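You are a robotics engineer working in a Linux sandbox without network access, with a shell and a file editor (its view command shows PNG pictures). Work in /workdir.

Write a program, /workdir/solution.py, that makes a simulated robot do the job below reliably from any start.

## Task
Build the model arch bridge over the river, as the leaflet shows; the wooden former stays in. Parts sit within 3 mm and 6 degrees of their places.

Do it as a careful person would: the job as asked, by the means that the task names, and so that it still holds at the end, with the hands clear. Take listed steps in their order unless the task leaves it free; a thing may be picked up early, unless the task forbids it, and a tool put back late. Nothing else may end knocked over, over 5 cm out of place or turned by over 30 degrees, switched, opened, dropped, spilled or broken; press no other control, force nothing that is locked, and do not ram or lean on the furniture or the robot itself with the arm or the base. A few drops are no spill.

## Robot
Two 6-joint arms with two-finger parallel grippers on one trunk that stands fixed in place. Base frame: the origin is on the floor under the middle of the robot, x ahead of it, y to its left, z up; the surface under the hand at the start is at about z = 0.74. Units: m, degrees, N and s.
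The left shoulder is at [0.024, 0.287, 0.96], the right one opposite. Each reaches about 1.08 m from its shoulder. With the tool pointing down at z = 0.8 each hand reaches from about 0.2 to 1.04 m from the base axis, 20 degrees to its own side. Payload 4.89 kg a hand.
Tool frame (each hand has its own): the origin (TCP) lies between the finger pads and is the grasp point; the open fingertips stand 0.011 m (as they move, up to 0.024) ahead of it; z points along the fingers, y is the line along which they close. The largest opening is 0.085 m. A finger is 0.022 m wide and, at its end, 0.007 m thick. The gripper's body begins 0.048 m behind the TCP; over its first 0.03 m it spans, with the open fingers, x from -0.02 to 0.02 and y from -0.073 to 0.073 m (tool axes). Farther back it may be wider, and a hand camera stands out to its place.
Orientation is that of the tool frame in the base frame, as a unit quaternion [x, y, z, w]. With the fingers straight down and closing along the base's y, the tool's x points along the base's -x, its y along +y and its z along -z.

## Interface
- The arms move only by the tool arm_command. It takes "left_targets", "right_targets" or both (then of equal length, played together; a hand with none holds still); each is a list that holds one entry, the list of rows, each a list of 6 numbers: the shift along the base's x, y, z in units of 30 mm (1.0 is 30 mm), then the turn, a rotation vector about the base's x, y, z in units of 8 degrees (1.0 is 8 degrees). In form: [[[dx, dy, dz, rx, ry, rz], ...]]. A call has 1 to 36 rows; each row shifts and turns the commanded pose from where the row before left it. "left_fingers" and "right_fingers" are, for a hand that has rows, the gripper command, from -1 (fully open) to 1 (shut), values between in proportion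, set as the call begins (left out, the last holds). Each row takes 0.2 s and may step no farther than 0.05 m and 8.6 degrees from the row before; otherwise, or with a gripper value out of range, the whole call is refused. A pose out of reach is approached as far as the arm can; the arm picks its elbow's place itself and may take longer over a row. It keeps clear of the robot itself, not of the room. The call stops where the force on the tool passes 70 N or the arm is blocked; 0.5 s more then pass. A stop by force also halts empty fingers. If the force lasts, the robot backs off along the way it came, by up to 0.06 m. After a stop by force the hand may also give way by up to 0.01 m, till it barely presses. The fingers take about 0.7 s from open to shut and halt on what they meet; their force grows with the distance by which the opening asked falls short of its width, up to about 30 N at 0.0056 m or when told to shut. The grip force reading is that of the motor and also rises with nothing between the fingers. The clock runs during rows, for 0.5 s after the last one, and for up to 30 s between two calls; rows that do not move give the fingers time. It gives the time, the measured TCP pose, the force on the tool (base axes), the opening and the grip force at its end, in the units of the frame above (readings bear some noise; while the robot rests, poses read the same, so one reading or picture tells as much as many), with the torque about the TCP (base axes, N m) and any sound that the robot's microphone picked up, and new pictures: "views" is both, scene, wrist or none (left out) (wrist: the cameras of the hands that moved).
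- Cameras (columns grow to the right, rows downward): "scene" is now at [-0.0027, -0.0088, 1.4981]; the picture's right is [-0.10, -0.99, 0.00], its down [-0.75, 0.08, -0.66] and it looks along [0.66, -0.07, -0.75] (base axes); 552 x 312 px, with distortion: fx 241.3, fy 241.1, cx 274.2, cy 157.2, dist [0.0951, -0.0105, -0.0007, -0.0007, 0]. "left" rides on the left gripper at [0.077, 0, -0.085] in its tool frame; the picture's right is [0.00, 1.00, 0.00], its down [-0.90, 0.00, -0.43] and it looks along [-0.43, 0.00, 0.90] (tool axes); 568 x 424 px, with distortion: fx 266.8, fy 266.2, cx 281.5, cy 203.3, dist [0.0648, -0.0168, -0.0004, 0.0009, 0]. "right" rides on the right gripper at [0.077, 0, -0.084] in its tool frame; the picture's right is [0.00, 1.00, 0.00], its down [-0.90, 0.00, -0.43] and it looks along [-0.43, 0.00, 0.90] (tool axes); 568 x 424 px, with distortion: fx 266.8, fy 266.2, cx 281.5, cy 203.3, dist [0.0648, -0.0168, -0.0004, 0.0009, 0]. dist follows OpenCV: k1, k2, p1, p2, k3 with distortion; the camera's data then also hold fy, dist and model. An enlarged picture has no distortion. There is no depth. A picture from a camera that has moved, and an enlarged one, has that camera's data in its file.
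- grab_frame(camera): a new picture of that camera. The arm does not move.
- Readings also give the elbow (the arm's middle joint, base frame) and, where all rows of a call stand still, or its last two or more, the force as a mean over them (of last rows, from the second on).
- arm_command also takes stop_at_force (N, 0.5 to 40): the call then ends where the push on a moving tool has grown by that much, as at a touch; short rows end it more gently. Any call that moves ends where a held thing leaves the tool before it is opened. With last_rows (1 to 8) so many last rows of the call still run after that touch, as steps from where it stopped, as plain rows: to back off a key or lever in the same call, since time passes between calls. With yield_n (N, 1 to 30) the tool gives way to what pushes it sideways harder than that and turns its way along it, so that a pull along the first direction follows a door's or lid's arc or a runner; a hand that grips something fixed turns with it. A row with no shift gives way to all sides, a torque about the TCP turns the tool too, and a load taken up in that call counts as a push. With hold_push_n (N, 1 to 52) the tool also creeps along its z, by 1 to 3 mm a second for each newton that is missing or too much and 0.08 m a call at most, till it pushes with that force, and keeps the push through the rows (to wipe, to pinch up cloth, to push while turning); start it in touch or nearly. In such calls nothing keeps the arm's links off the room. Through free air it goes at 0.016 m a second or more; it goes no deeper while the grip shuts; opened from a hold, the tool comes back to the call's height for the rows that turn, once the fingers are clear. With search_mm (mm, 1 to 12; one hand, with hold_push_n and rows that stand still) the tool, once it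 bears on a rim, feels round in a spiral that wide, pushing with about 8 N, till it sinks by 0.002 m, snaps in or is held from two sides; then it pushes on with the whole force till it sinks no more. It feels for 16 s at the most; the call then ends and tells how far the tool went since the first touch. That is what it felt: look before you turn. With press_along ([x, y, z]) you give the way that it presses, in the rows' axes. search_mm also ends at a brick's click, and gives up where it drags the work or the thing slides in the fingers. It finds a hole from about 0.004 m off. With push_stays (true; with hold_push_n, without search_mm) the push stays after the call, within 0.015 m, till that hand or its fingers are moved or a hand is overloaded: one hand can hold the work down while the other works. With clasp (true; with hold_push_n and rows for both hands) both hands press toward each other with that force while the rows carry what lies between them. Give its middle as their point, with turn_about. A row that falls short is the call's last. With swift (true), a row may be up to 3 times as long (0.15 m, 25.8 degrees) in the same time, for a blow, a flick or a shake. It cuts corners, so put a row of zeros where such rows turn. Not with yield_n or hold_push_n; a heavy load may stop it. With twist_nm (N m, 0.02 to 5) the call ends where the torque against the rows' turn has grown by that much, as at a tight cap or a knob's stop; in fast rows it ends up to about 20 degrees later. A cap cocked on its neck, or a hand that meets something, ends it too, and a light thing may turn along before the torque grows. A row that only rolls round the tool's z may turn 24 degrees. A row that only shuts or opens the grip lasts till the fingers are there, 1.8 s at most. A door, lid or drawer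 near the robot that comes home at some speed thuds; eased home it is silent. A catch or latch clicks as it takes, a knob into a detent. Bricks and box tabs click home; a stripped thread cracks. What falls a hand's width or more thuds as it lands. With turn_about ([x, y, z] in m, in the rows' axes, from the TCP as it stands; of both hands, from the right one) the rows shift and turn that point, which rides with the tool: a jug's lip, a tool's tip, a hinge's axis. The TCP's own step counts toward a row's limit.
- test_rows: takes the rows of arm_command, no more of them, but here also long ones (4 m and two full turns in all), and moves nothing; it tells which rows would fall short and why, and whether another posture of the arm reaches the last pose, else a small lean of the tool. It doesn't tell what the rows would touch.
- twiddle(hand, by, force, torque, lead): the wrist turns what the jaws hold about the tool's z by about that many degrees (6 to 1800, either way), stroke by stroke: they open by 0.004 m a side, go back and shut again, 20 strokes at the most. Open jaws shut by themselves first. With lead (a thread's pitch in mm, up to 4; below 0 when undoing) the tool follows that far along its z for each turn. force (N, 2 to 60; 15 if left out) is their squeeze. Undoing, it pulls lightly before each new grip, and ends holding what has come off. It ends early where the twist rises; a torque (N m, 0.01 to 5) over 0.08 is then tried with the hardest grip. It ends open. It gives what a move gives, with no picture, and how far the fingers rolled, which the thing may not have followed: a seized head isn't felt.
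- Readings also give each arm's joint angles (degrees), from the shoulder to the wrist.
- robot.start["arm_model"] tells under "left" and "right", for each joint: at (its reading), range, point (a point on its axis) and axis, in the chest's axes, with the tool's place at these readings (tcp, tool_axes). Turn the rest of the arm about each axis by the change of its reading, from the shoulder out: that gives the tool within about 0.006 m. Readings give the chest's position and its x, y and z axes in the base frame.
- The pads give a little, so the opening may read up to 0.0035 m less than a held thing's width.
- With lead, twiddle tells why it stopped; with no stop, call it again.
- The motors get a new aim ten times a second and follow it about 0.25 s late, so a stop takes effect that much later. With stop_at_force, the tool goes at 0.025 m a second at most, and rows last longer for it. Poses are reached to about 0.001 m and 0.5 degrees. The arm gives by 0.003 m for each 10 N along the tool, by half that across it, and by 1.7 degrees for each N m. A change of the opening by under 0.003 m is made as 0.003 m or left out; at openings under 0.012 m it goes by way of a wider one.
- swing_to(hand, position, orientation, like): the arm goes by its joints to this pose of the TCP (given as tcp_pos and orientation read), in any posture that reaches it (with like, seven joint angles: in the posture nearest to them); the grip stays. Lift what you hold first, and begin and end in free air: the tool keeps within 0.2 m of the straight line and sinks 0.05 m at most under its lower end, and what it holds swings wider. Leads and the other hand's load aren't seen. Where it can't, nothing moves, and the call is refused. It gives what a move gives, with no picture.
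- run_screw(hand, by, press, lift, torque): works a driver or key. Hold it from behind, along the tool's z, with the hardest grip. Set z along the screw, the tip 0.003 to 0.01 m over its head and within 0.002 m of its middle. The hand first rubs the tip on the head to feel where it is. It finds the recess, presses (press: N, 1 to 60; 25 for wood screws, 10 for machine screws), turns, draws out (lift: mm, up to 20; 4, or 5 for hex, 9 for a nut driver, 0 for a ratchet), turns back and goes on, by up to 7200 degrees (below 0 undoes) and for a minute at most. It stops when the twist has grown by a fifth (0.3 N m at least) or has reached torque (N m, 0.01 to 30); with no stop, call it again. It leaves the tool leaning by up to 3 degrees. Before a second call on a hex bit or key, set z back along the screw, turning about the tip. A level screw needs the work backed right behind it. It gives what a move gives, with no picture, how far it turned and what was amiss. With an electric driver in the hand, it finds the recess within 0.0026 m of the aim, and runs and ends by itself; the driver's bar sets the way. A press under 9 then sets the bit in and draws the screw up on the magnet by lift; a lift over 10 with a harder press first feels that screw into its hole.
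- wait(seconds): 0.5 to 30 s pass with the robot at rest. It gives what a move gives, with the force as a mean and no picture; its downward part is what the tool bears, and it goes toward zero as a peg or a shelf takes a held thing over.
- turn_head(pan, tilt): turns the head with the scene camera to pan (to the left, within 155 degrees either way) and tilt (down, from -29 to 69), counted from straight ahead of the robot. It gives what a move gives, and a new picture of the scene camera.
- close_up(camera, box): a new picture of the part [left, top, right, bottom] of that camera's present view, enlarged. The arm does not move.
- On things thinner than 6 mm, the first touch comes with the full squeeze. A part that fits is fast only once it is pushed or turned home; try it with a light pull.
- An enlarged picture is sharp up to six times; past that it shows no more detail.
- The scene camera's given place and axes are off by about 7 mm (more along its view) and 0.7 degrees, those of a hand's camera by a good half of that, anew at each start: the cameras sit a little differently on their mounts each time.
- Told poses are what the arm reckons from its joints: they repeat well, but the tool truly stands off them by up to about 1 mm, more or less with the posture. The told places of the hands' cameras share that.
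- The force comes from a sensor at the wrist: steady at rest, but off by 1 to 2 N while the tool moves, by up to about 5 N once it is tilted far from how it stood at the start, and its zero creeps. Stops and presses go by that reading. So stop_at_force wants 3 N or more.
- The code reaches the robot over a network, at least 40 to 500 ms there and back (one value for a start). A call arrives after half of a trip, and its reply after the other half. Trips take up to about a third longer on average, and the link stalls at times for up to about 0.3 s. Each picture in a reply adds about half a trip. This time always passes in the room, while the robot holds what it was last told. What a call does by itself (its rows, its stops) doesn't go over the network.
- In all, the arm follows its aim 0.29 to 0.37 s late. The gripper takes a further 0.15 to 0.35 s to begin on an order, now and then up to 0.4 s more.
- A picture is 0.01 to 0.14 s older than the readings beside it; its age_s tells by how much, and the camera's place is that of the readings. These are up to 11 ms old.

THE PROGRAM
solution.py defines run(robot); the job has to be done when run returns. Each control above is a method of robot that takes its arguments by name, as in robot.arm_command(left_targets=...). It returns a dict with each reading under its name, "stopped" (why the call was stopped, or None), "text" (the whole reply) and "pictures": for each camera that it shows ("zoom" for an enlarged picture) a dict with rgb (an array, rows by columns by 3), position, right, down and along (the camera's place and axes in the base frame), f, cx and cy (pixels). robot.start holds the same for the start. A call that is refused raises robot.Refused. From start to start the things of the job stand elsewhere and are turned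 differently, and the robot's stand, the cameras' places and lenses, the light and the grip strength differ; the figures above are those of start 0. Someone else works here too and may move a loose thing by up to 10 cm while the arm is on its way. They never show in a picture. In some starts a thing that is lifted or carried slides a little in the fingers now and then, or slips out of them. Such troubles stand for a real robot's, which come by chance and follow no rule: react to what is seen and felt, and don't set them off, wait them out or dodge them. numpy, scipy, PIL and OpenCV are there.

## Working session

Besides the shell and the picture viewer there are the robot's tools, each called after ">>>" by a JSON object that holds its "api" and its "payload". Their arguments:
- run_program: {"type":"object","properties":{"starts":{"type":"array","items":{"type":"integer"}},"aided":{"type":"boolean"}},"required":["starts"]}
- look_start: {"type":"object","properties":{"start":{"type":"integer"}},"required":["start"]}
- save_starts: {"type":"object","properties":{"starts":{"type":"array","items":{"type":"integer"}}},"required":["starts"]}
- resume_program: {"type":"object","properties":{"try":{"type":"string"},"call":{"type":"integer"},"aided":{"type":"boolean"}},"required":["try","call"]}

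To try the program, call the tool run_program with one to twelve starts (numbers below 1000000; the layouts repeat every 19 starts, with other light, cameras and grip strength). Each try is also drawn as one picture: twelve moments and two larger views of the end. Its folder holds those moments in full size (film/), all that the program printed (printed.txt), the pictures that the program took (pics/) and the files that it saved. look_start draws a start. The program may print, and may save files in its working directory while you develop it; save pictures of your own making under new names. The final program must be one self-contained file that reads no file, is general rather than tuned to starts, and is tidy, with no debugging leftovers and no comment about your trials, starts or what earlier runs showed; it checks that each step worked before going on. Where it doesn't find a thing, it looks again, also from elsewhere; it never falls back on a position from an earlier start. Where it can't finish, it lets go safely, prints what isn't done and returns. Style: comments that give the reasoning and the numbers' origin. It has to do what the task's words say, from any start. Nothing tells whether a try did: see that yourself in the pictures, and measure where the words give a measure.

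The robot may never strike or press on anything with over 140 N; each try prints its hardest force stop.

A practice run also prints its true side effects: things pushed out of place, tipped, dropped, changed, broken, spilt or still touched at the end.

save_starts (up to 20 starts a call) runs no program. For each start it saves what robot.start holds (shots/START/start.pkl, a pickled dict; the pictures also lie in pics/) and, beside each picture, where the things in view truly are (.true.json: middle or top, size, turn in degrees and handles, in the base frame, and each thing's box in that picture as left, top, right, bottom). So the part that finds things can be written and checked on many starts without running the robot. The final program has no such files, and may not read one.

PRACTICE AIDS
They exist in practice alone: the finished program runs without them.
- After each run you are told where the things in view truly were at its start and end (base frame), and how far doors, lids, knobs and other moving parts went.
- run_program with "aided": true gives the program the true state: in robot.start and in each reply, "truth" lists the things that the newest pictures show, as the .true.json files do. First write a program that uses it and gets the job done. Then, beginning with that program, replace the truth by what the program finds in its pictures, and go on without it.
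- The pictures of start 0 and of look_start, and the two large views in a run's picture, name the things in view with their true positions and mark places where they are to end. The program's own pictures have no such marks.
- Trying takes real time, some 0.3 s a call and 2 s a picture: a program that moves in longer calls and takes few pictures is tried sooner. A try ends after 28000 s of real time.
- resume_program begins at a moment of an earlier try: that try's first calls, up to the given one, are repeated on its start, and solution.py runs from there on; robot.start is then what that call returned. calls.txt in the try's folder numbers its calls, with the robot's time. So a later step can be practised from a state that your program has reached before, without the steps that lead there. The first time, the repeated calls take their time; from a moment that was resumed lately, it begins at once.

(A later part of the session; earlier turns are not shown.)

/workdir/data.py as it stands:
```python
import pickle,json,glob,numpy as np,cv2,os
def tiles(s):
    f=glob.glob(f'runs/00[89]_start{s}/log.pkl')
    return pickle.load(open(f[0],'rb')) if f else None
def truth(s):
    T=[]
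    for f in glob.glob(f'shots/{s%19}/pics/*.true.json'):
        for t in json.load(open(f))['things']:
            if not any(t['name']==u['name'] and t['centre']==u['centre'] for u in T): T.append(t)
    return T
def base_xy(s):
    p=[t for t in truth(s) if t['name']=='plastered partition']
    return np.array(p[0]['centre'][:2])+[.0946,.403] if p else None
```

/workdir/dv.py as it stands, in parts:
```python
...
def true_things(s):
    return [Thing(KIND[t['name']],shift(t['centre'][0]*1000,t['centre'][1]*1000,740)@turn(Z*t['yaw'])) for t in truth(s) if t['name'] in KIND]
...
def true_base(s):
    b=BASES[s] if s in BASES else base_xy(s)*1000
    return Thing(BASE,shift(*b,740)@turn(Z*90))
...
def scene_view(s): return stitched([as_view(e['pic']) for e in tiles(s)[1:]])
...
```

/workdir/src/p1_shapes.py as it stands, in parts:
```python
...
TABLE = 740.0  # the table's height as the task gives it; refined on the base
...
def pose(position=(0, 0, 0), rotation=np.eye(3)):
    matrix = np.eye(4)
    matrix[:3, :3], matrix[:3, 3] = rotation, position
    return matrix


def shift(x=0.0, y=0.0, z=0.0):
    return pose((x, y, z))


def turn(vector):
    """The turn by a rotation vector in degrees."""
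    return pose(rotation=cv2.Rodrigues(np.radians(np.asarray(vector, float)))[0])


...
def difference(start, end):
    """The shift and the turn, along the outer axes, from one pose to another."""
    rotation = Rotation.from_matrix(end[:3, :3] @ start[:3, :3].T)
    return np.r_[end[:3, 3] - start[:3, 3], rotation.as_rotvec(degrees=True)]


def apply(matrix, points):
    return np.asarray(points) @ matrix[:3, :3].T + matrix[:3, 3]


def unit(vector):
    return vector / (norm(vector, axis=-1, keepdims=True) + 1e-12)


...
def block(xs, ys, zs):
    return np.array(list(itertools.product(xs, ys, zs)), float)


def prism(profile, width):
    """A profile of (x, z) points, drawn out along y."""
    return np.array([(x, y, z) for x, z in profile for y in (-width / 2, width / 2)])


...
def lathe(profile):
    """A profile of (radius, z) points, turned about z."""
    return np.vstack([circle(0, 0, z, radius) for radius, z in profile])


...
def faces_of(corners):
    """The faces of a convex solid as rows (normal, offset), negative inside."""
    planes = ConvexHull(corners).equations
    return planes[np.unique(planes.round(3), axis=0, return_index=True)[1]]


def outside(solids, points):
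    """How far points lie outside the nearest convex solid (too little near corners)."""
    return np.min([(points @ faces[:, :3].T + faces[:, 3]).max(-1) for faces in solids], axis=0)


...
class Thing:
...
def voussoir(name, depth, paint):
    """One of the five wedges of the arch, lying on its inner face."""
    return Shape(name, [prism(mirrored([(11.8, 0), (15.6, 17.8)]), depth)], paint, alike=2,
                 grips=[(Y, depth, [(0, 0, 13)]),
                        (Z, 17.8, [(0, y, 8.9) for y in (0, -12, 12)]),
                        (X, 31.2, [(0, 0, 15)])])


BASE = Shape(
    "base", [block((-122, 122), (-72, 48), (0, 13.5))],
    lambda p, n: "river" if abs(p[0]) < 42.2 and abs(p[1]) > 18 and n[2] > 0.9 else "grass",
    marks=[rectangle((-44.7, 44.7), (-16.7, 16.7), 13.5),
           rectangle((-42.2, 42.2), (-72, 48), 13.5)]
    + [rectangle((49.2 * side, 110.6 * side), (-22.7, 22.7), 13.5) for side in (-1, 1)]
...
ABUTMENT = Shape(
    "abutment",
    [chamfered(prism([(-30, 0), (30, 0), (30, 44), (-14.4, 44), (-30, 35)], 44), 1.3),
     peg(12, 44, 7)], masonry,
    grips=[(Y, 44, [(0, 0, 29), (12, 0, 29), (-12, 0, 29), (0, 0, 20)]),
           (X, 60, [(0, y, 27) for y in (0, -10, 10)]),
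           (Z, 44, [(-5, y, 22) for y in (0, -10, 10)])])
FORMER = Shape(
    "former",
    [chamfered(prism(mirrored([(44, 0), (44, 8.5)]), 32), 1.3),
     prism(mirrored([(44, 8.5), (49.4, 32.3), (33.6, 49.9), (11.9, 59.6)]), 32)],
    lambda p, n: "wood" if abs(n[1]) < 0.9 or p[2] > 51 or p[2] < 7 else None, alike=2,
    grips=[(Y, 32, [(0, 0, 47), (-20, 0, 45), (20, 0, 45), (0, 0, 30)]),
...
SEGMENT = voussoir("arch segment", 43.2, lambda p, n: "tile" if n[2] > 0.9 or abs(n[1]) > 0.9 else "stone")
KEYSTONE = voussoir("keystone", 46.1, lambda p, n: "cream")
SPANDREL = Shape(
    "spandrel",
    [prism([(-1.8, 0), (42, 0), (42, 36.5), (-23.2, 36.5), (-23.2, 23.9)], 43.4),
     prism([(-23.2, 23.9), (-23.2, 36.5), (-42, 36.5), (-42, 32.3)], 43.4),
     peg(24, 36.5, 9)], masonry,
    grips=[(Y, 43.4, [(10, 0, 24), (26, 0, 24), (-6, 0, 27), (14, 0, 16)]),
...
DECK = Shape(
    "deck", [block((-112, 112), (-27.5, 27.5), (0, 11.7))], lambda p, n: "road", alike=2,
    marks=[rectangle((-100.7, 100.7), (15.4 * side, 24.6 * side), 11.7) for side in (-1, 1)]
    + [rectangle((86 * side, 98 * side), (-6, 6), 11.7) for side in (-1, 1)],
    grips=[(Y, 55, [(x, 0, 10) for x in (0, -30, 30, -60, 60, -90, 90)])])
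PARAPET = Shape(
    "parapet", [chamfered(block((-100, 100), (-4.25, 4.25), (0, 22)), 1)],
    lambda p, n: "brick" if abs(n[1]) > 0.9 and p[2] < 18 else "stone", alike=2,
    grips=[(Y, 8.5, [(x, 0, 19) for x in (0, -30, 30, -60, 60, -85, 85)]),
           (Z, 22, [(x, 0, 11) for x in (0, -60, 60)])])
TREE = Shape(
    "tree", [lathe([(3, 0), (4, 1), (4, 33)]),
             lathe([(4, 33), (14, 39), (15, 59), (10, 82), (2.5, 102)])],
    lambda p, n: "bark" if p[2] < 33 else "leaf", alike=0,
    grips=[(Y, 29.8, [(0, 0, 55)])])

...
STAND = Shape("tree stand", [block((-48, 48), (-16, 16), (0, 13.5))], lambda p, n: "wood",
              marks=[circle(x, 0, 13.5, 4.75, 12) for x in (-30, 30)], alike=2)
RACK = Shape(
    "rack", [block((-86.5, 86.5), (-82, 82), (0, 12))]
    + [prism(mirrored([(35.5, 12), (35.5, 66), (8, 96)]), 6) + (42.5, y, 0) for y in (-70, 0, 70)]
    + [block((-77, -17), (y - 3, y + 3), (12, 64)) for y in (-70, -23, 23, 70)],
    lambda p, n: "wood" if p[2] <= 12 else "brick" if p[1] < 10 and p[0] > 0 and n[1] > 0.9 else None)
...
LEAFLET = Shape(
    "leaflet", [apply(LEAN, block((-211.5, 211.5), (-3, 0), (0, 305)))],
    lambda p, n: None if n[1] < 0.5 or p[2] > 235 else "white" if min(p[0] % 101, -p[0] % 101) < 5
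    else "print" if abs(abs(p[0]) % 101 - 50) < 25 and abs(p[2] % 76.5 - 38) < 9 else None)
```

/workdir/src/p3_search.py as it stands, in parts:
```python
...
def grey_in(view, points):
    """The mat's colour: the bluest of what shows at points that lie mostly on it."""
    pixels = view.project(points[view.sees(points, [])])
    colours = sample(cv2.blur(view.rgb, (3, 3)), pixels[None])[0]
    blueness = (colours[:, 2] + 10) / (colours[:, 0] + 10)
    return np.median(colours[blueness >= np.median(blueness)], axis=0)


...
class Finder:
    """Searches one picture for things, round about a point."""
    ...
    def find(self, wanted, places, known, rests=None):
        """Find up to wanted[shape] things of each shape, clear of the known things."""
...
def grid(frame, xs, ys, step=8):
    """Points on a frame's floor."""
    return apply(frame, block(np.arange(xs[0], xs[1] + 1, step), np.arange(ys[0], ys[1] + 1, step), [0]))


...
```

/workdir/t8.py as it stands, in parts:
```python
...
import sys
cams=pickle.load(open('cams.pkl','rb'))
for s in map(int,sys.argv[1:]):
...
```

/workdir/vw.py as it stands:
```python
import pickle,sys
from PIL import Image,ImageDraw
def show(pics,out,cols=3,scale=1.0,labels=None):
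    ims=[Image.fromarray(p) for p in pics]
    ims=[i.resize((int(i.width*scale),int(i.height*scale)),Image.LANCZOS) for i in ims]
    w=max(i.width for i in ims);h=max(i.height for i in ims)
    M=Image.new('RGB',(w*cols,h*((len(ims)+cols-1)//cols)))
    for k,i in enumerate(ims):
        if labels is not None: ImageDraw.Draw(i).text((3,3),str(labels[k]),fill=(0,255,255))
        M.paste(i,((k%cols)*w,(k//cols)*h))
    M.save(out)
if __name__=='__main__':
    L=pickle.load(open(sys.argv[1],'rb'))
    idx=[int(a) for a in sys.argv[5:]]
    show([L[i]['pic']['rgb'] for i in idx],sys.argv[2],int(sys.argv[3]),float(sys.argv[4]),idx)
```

View /workdir/v/a.png

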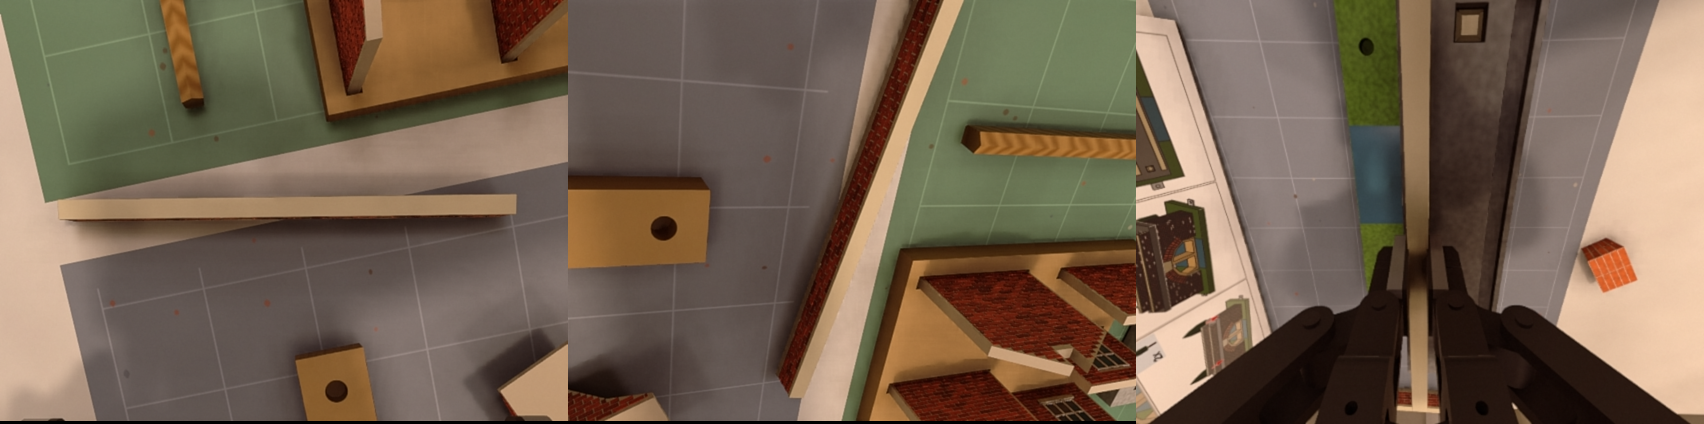

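```bash
cd /workdir && python3 - <<'E'
s=open('src/p1_shapes.py').read()
s=s.replace('prism([(-30, 0), (30, 0), (30, 44), (-14.4, 44), (-30, 35)], 44), 1.3)','prism([(-30.2, 0), (30.2, 0), (30.2, 44), (-14.4, 44), (-30.2, 35)], 43.8), 1.3)')
s=s.replace('grips=[(Y, 44, [(0, 0, 29)','grips=[(Y, 43.6, [(0, 0, 29)').replace('(X, 60, [','(X, 60.4, [')
s=s.replace('grips=[(Y, depth, [(0, 0, 13)]),','grips=[(Y, depth, [(0, 0, 14)]),')
s=s.replace('[(x, 0, 10) for x in (0, -30, 30, -60, 60, -90, 90)]','[(x, 0, 13.5) for x in (0, -30, 30, -60, 60, -90, 90)]')
s=s.replace('(-4.25, 4.25), (0, 22)), 1)]','(-4.25, 4.25), (0, 21.7)), 1)]').replace('abs(n[1]) > 0.9 and p[2] < 18 else','abs(n[1]) > 0.9 and 4 < p[2] < 19 else')
s=s.replace('''lathe([(3, 0), (4, 1), (4, 33)]),
             lathe([(4, 33), (14, 39), (15, 59), (10, 82), (2.5, 102)])''','''lathe([(3.1, 0), (4.1, 1), (4.1, 33)]),
             lathe([(4.1, 33), (14.5, 39), (15.5, 59), (10.5, 82), (2.6, 102)])''')
s=s.replace('grips=[(Y, 29.8, [(0, 0, 55)])]','grips=[(Y, 30.5, [(0, 0, 57)])]')
s+='''

def arch(angle):
    """A wedge's seat: its inner face lies 56.5 mm from the arch's centre."""
    return shift(z=13.6) @ turn(Y * angle) @ shift(z=56.5)


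def either_end(x, z):
    return [shift(x, 0, z), shift(-x, 0, z) @ turn(Z * 180)]


# The leaflet's steps: a part's shape and its seats in the base's frame.
STEPS = [(ABUTMENT, either_end(80, 8)),
         (FORMER, [shift(z=10)]),
         (SEGMENT, [arch(48), arch(-48)]),
         (SEGMENT, [arch(24), arch(-24)]),
         (KEYSTONE, [arch(0)]),
         (SPANDREL, either_end(68, 52)),
         (DECK, [shift(z=88.4)]),
         (PARAPET, [shift(0, -20, 95.3), shift(0, 20, 95.3)]),
         (TREE, [shift(92, -54, 4), shift(-92, -54, 4)])]
'''
open('src/p1_shapes.py','w').write(s)
E
cat > src/p4_plan.py <<'E'


# ------------------------------------------------------------ the arm's room
# The links are those of robot.start["arm_model"]; side is 1 left and -1 right.

UPPER_ARM, FOREARM, WRIST_ASIDE, WRIST_LINK, TOOL_LENGTH = 425, 392, 134, 100, 242
STRETCH = 813     # shoulder to wrist, 4 mm short of a straight elbow
SPIN_LIMIT = 168  # the last joint stops at 175 degrees


class Posture:
    """Where the wrist's links lie when the tool has a pose, with the elbow up."""

    def __init__(self, side, tool):
        shoulder = np.array([60, 420 * side, 960.0])
        pointing = tool[:3, 2]
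        self.outer = tool[:3, 3] - TOOL_LENGTH * pointing
        x, y, _ = self.outer - shoulder
        heading = np.arctan2(y, x) + side * np.arcsin(min(1, WRIST_ASIDE / np.hypot(x, y)))
        self.hinge = np.array([-np.sin(heading), np.cos(heading), 0])
        self.link = unit(np.cross(pointing, self.hinge))
        self.inner = self.outer - WRIST_LINK * self.link
        line = self.inner + WRIST_ASIDE * side * self.hinge - shoulder
        self.stretch = norm(line)
        self.spin = np.degrees(np.arctan2(tool[:3, 1] @ self.link, -tool[:3, 0] @ self.link))
        # Nearer than 300 mm the arm folds onto itself; along the hinge the wrist is singular.
        self.possible = (300 < self.stretch < STRETCH and abs(self.spin) < SPIN_LIMIT
                         and abs(pointing @ self.hinge) < 0.93)
        out = (self.stretch ** 2 + UPPER_ARM ** 2 - FOREARM ** 2) / (2 * self.stretch)
        elbow = (shoulder + out * unit(line)
                 + np.sqrt(max(UPPER_ARM ** 2 - out ** 2, 0)) * np.cross(unit(line), self.hinge))
        self.bones = np.array([(self.outer + 90 * pointing, self.outer - 15 * pointing),
                               (self.outer, self.inner - 15 * self.link),
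                               (self.inner, shoulder + line), (shoulder + line, elbow)])

    def room(self, points):
        """How far the points stay from the wrist and the forearm, which are 100 mm thick."""
        start, length = self.bones[:, 0], self.bones[:, 1] - self.bones[:, 0]
        floor = self.bones[..., 2].min() - 50
        offsets = points[points[:, 2] > floor - 30, None] - start
        along = ((offsets * length).sum(-1) / (length ** 2).sum(-1)).clip(0, 1)
        return min(norm(offsets - along[..., None] * length, axis=-1).min(initial=1e3) - 50, floor - TABLE)


def between(side, start, end, step=30.0, angle=7.0):
    """Poses from start to end, turning the way round that the last joint allows."""
    spin = Posture(side, start).spin, Posture(side, end).spin
    lean = np.degrees(norm(end[:3, 2] - start[:3, 2]))
    swing = np.degrees(np.arccos(np.clip(Posture(side, start).link @ Posture(side, end).link, -1, 1)))
    turned = norm(difference(start, end)[3:])
    if turned > 20:
        turned = min(abs(spin[1] - spin[0]) + swing + lean, 360)
    count = int(np.ceil(max(norm(end[:3, 3] - start[:3, 3]) / step, turned / angle, 1e-6)))
    poses = []
    for share in np.arange(1, count + 1) / count:
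        tool = pose(start[:3, 3] + share * (end[:3, 3] - start[:3, 3]))
        if turned <= 20:
            tool[:3, :3] = turn(share * difference(start, end)[3:])[:3, :3] @ start[:3, :3]
        else:
            tool[:3, 2] = unit(start[:3, 2] + share * (end[:3, 2] - start[:3, 2]))
            tool[:3, 0] = -Posture(side, tool).link
            tool[:3, 1] = np.cross(tool[:3, 2], tool[:3, 0])
            tool = tool @ turn(Z * (spin[0] + share * (spin[1] - spin[0])))
        poses.append(tool)
    return poses


def fingertip(opening):
    """How far the fingertips stand ahead of the TCP; they swing forward as they shut."""
    return np.interp(opening, (20, 30, 43, 55, 70, 85), (24, 23.6, 22.4, 20.3, 16.5, 11))


class Gripper:
    """The hand's solids in the tool's frame, taken from pictures of it."""

    def __init__(self, opening):
        inner, tip = opening / 2, fingertip(opening)
        finger = [np.vstack([block((-11, 11), (inner, inner + 7.5), [tip]),
                             block((-11, 11), (inner, inner + 14), (tip - 8, tip - 38))]),
                  np.vstack([block((-14, 14), (inner, inner + 16), [tip - 36]),
                             block((-19.5, 19.5), (inner + 1, inner + 32), (tip - 46, tip - 58)),
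                             block((-19.5, 19.5), (5, 71), [-88])])]
        body = [block((-20, 20), (-30, 30), (-92, -55)), block((-38, 38), (-43, 43), (-160, -88)),
                block((-15, 15), (-73, 73), (-104, -88)), block((-60, -35), (-16, 16), (-135, -88))]
        camera = [block((35, 70), (-6, 6), (-122, -98)), block((64, 102), (-14, 14), (-116, -80))]
        parts = finger + [solid * (1, -1, 1) for solid in finger] + body + camera
        self.solids, self.corners = [faces_of(solid) for solid in parts], np.vstack(parts)
        self.in_view = self.solids[:5]
        self.faces = np.vstack(self.solids).astype(np.float32)
        self.firsts = np.cumsum([0] + [len(faces) for faces in self.solids[:-1]])

    def room(self, tool, points):
        local = ((points - tool[:3, 3]) @ tool[:3, :3]).astype(np.float32)
        local = local[((local > (-90, -105, -190)) & (local < (132, 105, 55))).all(1)]
        heights = self.faces[:, :3] @ local.T + self.faces[:, 3:]
        return np.maximum.reduceat(heights, self.firsts).min(initial=30)

    def lowest(self, tool):
        return (self.corners @ tool[2, :3]).min() + tool[2, 3]


@functools.lru_cache(None)
def _gripper(opening):
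    return Gripper(opening)


def gripper(opening):
    return _gripper(round(opening))


def cloud_of(things, near=None):
    """The things' surface points, if need be only those within the arm's sweep of a point."""
    points = np.vstack([thing.cloud for thing in things] + [np.empty((0, 3))])
    if near is not None:
        points = points[(norm(points - near, axis=1) < 190) | (points[:, 2] > TABLE + 60)]
    return points


def room_at(side, tool, opening, points):
    """The least distance of hand and arm from the points, or -1 where the arm can't get."""
    posture = Posture(side, tool)
    return min(gripper(opening).room(tool, points), posture.room(points)) if posture.possible else -1


# ------------------------------------------------------------------ grasps

HOVER = 22  # over its seat a part is then clear of the longest peg and the deepest hole


@dataclass
class Move:
    """One carry: the thing is taken at tool pose `pick` and let go at `put`."""
    thing: Thing
    goal: np.ndarray
    side: int
    pick: np.ndarray
    put: np.ndarray
    width: float
    cost: float
    opening: float = 0.0
    release: float = 0.0


def alike(shape, place):
    """The poses in which a shape looks as it does at `place`."""
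    count = shape.alike or 24
    return [place @ turn(Z * 360 * k / count) for k in range(count)]


def grasps(thing, table):
    """(cost, tool pose, width) for the ways to pinch a thing as it lies."""
    shape = thing.shape
    for place in [thing.pose] if shape.alike else alike(shape, thing.pose)[:12]:
        for rank, (axis, width, points) in enumerate(shape.grips):
            closing = place[:3, :3] @ axis
            if abs(closing[2]) > (0.5 if shape.alike else 0.07):
                continue
            down = unit(closing * closing[2] - Z)
            for way, tilt in itertools.product((closing, -closing), (0, 6, -6, 12, -12, 24, -24, 36, -36, 48, -48)):
                pointing = turn(way * tilt)[:3, :3] @ down
                axes = np.c_[np.cross(way, pointing), way, pointing]
                for number, point in enumerate(points):
                    # The pads reach 11 mm past the point, or as far as leaves 2.5 mm to the table.
                    tool = pose(apply(place, point) - pointing * (fingertip(width) - 11), axes)
                    back = max(0, (table + 2.5 - gripper(width).lowest(tool)) / -pointing[2])
                    for short in (back, back + 3):
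                        if short < 8:
                            yield (10 * rank + 1.5 * ((number + 1) // 2) + short / 2 + (tilt / 20) ** 2,
                                   shift(*-pointing * short) @ tool, width)


def finger_room(side, tool, width, points, lift):
    """(cost, opening) for going down to a tool pose or up from it; None if it's too tight."""
    if not Posture(side, shift(z=lift) @ tool).possible or room_at(side, tool, width, points) < 1.2:
        return None
    options = []
    for extra, cost in ((14, 0), (9, 1.5), (6, 4)):
        room = min(room_at(side, shift(z=height) @ tool, width + extra, points) for height in (0, 14, 30, lift))
        if room > 1.5:
            options.append((cost + 2.5 * max(0, 7 - room), width + extra))
        if room > 7:
            break
    stretched = max(0, Posture(side, tool).stretch - 780) / 5
    return (min(options)[0] + stretched, min(options)[1]) if options else None


def best_move(thing, goals, others, table, sides=(1, -1), liking=lambda move: 0, limit=np.inf):
    """The cheapest carry that takes a thing to one of the goals, or None."""
    moves, back = [], inv(thing.pose)
    carries = [(goal, place @ back) for goal in goals for place in alike(thing.shape, goal)]
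    for cost, pick, width in grasps(thing, table):
        for side in sides:
            if Posture(side, pick).possible:
                for goal, carry in carries:
                    put = carry @ pick
                    tilt = np.degrees(np.arccos(min(1, -put[2, 2])))
                    if tilt < 52 and abs(put[2, 1]) < 0.15:
                        move = Move(thing, goal, side, pick, put, width, cost + (tilt / 20) ** 2)
                        move.cost += liking(move)
                        moves.append(move)
    here, own = cloud_of(others, thing.middle), thing.cloud
    there, picks, best = {}, {}, None
    for move in sorted(moves, key=lambda move: move.cost):
        if move.cost >= limit:
            break
        key = move.side, id(move.pick)
        if key not in picks:
            # The fingers have to pass the thing itself, and start 12 mm over its top.
            lift = max(30, own[:, 2].max() + 12 - gripper(move.width).lowest(move.pick))
            fits = gripper(move.width + 8).room(move.pick, own) > 2.5
            picks[key] = fits and finger_room(move.side, move.pick, move.width, here, lift)
        if not picks[key] or move.cost + picks[key][0] >= limit or gripper(move.width).lowest(move.put) < table + 2:
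            continue
        if id(move.goal) not in there:
            there[id(move.goal)] = cloud_of(others, move.goal[:3, 3])
        put = finger_room(move.side, move.put, move.width, there[id(move.goal)], HOVER + 25)
        if put and move.cost + picks[key][0] + put[0] < limit:
            move.cost += picks[key][0] + put[0]
            move.opening, move.release = picks[key][1], put[1]
            best, limit = move, move.cost
    return best


# -------------------------------------------------------------------- ways

def way_between(side, start, end, opening, things, table, held=None, rise=(0, 0), floor=0):
    """The lowest free way as a list of tool poses, or None.

    It goes straight up by rise[0] at least, then across, no lower than `floor`
    where the arm reaches that high, and straight down by rise[1] at least.
    `held` is a thing with its pose in the tool's frame.
    """
    points = cloud_of(things)
    hand = gripper(opening)

    def free(tool, margin):
        lowest = min(hand.lowest(tool), (apply(tool, held.corners)[:, 2].min() if held else np.inf))
        near = points[points[:, 2] > lowest - margin]
        if lowest < table + margin or room_at(side, tool, opening, near) < margin:
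            return False
        if held:
            local = apply(inv(tool @ held.pose), near)
            local = local[norm(local - held.shape.middle, axis=1) < held.shape.radius + margin]
            return outside(held.shape.solids, local).min(initial=margin) >= margin
        return True

    def raised(tool, least, level):
        height = max(least, level - tool[2, 3])
        while height > least + 5 and not Posture(side, shift(z=height) @ tool).possible:
            height -= 5
        return shift(z=height) @ tool

    lowest = max(floor, min(start[2, 3] + rise[0], end[2, 3] + rise[1]))
    middle = (start[:3, 3] + end[:3, 3]) / 2
    detours = [None] + [middle + offset for offset in block((-200, -100, 0, 100), (-200, -100, 0, 100, 200), [0])]
    options = [(height + (0 if detour is None else 50 + norm(detour - middle) / 2 + 20 * halt), height, number, halt)
               for height in range(0, 201, 20) for number, detour in enumerate(detours)
               for halt in (False, True)[:1 + bool(number)]]
    for margin in (15, 8, 4):
        for _, height, number, halt in sorted(options):
            first, last = raised(start, rise[0], lowest + height), raised(end, rise[1], lowest + height)
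            corners = [first, last]
            if number:
                # The hand turns at the detour's corner, or half on either side of it.
                spot = np.r_[detours[number][:2], lowest + height]
                halfway = between(side, first, last)
                turns = (first, last) if halt else (halfway[len(halfway) // 2],)
                corners[1:1] = [pose(spot, tool[:3, :3]) for tool in turns]
            if all(free(tool, margin) for tool in corners) and all(
                    free(tool, margin) for a, b in zip(corners, corners[1:])
                    for tool in between(side, a, b, 20, 10)[::-1]):
                return corners + [end]
    return None
E
cat >> dv.py <<'E'
LEAF={}
def fixtures(s):
    if not LEAF: LEAF.update(pickle.load(open('/workdir/leaf.pkl','rb')))
    B=true_base(s)
    return [B,Thing(STAND,B.pose@shift(-207.3,-77.3)),Thing(RACK,B.pose@shift(-445.5,24.3)),Thing(LEAFLET,B.pose@LEAF.get(s,shift(0,-200)))]
E
cat > t12.py <<'E'
from dv import *
cams=pickle.load(open('cams.pkl','rb'));out={}
for s in range(19):
    if s in(5,):continue
    v=scene_view(s)
    if s!=7: v.camera=cams[s][0]
    B=true_base(s);F=Finder(v,grey_in(v,grid(B.pose,*MAT)),B.middle)
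    b=F.find({BASE:1},grid(B.pose,(-40,40),(-40,40)),[])
    l=F.find({LEAFLET:1},grid(B.pose,(-160,160),(-260,-130)),b)[0]
    out[s]=inv(b[0].pose)@l.pose;print(s,difference(np.eye(4),out[s])[[0,1,5]],end=';')
pickle.dump(out,open('leaf.pkl','wb'))
E
python3 t12.py; cat > t13.py <<'E'
from dv import *
import sys
for s in map(int,sys.argv[1:]):
    fx=fixtures(s);loose=true_things(s);built=[];B=fx[0].pose;o=[];t0=time.time();tw=0
    for shape,seats in STEPS:
        seats=[B@x for x in seats]
        while seats:
            best=None
            for t in [t for t in loose if t.shape is shape]:
                m=best_move(t,seats,[u for u in loose+built+fx if u is not t],740,limit=best.cost if best else np.inf)
                best=m or best
            if not best:
                t=[t for t in loose if t.shape is shape][0];g=seats[0];o.append(f'{shape.name[:4].upper()}:NONE')
            else:
                t,g=best.thing,best.goal;tl=lambda T:round(np.degrees(np.arccos(min(1,-T[2,2]))))
                t1=time.time();w=way_between(best.side,best.pick,shift(z=HOVER)@best.put,best.width,[u for u in loose+built+fx if u is not t],740,Thing(shape,inv(best.pick)@t.pose),rise=(25,5));tw+=time.time()-t1
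                if best.cost>9 or w is None or len(w)>3: o.append(f"{shape.name[:4]}:{'LR'[best.side<0]}{best.cost:.0f}/t{tl(best.pick)},{tl(best.put)}/o{best.opening-best.width:.0f},{best.release-best.width:.0f}/w{len(w) if w else 'NONE'}")
            loose.remove(t);built.append(Thing(shape,g));seats=[x for x in seats if x is not g]
    print(s,f'{time.time()-t0:.0f}s ({tw:.0f})',' '.join(o),flush=True)
E
echo; timeout 500 python3 t13.py 0 1 2 3 4 5 6 7 8 9 > o1.txt & timeout 500 python3 t13.py 10 11 12 13 14 15 16 17 18 > o2.txt; wait; cat o1.txt o2.txt
```

```text
0 [ 104.99 -190.36   -1.5 ];1 [   0.13 -203.14    0.02];2 [  11.06 -206.65   -0.26];3 [   0.35 -203.63    0.04];4 [   0.09 -204.52   -0.01];6 [ -13.47 -169.58    1.76];7 [   8.08 -200.86    0.35];8 [ -44.15 -193.51    1.08];9 [  72.11 -196.37   -1.  ];10 [ -16.1  -206.96   -0.19];11 [  -0.31 -200.17    0.15];12 [ -22.98 -191.41   -1.9 ];13 [  -0.55 -204.6     0.05];14 [  -0.15 -204.47   -0.05];15 [   0.   -203.47    0.11];16 [  35.21 -204.59   -0.83];17 [   0.5  -203.73    0.22];18 [   0.8  -204.68    0.07];
0 21s (1) arch:R10/t48,24/o14,14/w3
1 21s (2) keys:L13/t12,12/o6,14/w3
2 23s (2) abut:R10/t0,0/o14,14/w3
3 24s (1) keys:L11/t36,36/o14,14/w3
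4 15s (1) ARCH:NONE
5 20s (2) keys:L15/t48,48/o14,14/w3 deck:L13/t24,24/o14,14/w3
6 29s (1) 
7 34s (10) deck:R8/t12,12/o14,14/w5 tree:R16/t6,6/o14,14/wNONE
8 30s (2) keys:L16/t36,36/o14,14/w3
9 21s (2) 
10 20s (2) 
11 26s (2) 
12 48s (2) deck:L15/t12,12/o6,14/w4 para:L20/t24,24/o14,14/w3 PARA:NONE
13 49s (9) deck:L12/t36,36/o9,14/w3 tree:R5/t0,0/o14,14/w4
14 49s (2) abut:R0/t0,0/o14,14/w4 form:R13/t36,36/o14,14/w3 keys:R11/t24,24/o9,14/w3 DECK:NONE para:L18/t12,12/o14,14/w3 TREE:NONE
15 38s (1) 
16 16s (2) 
17 30s (1) abut:L10/t0,0/o14,14/w3
18 21s (2) deck:L9/t12,12/o14,14/w5 TREE:NONE
```

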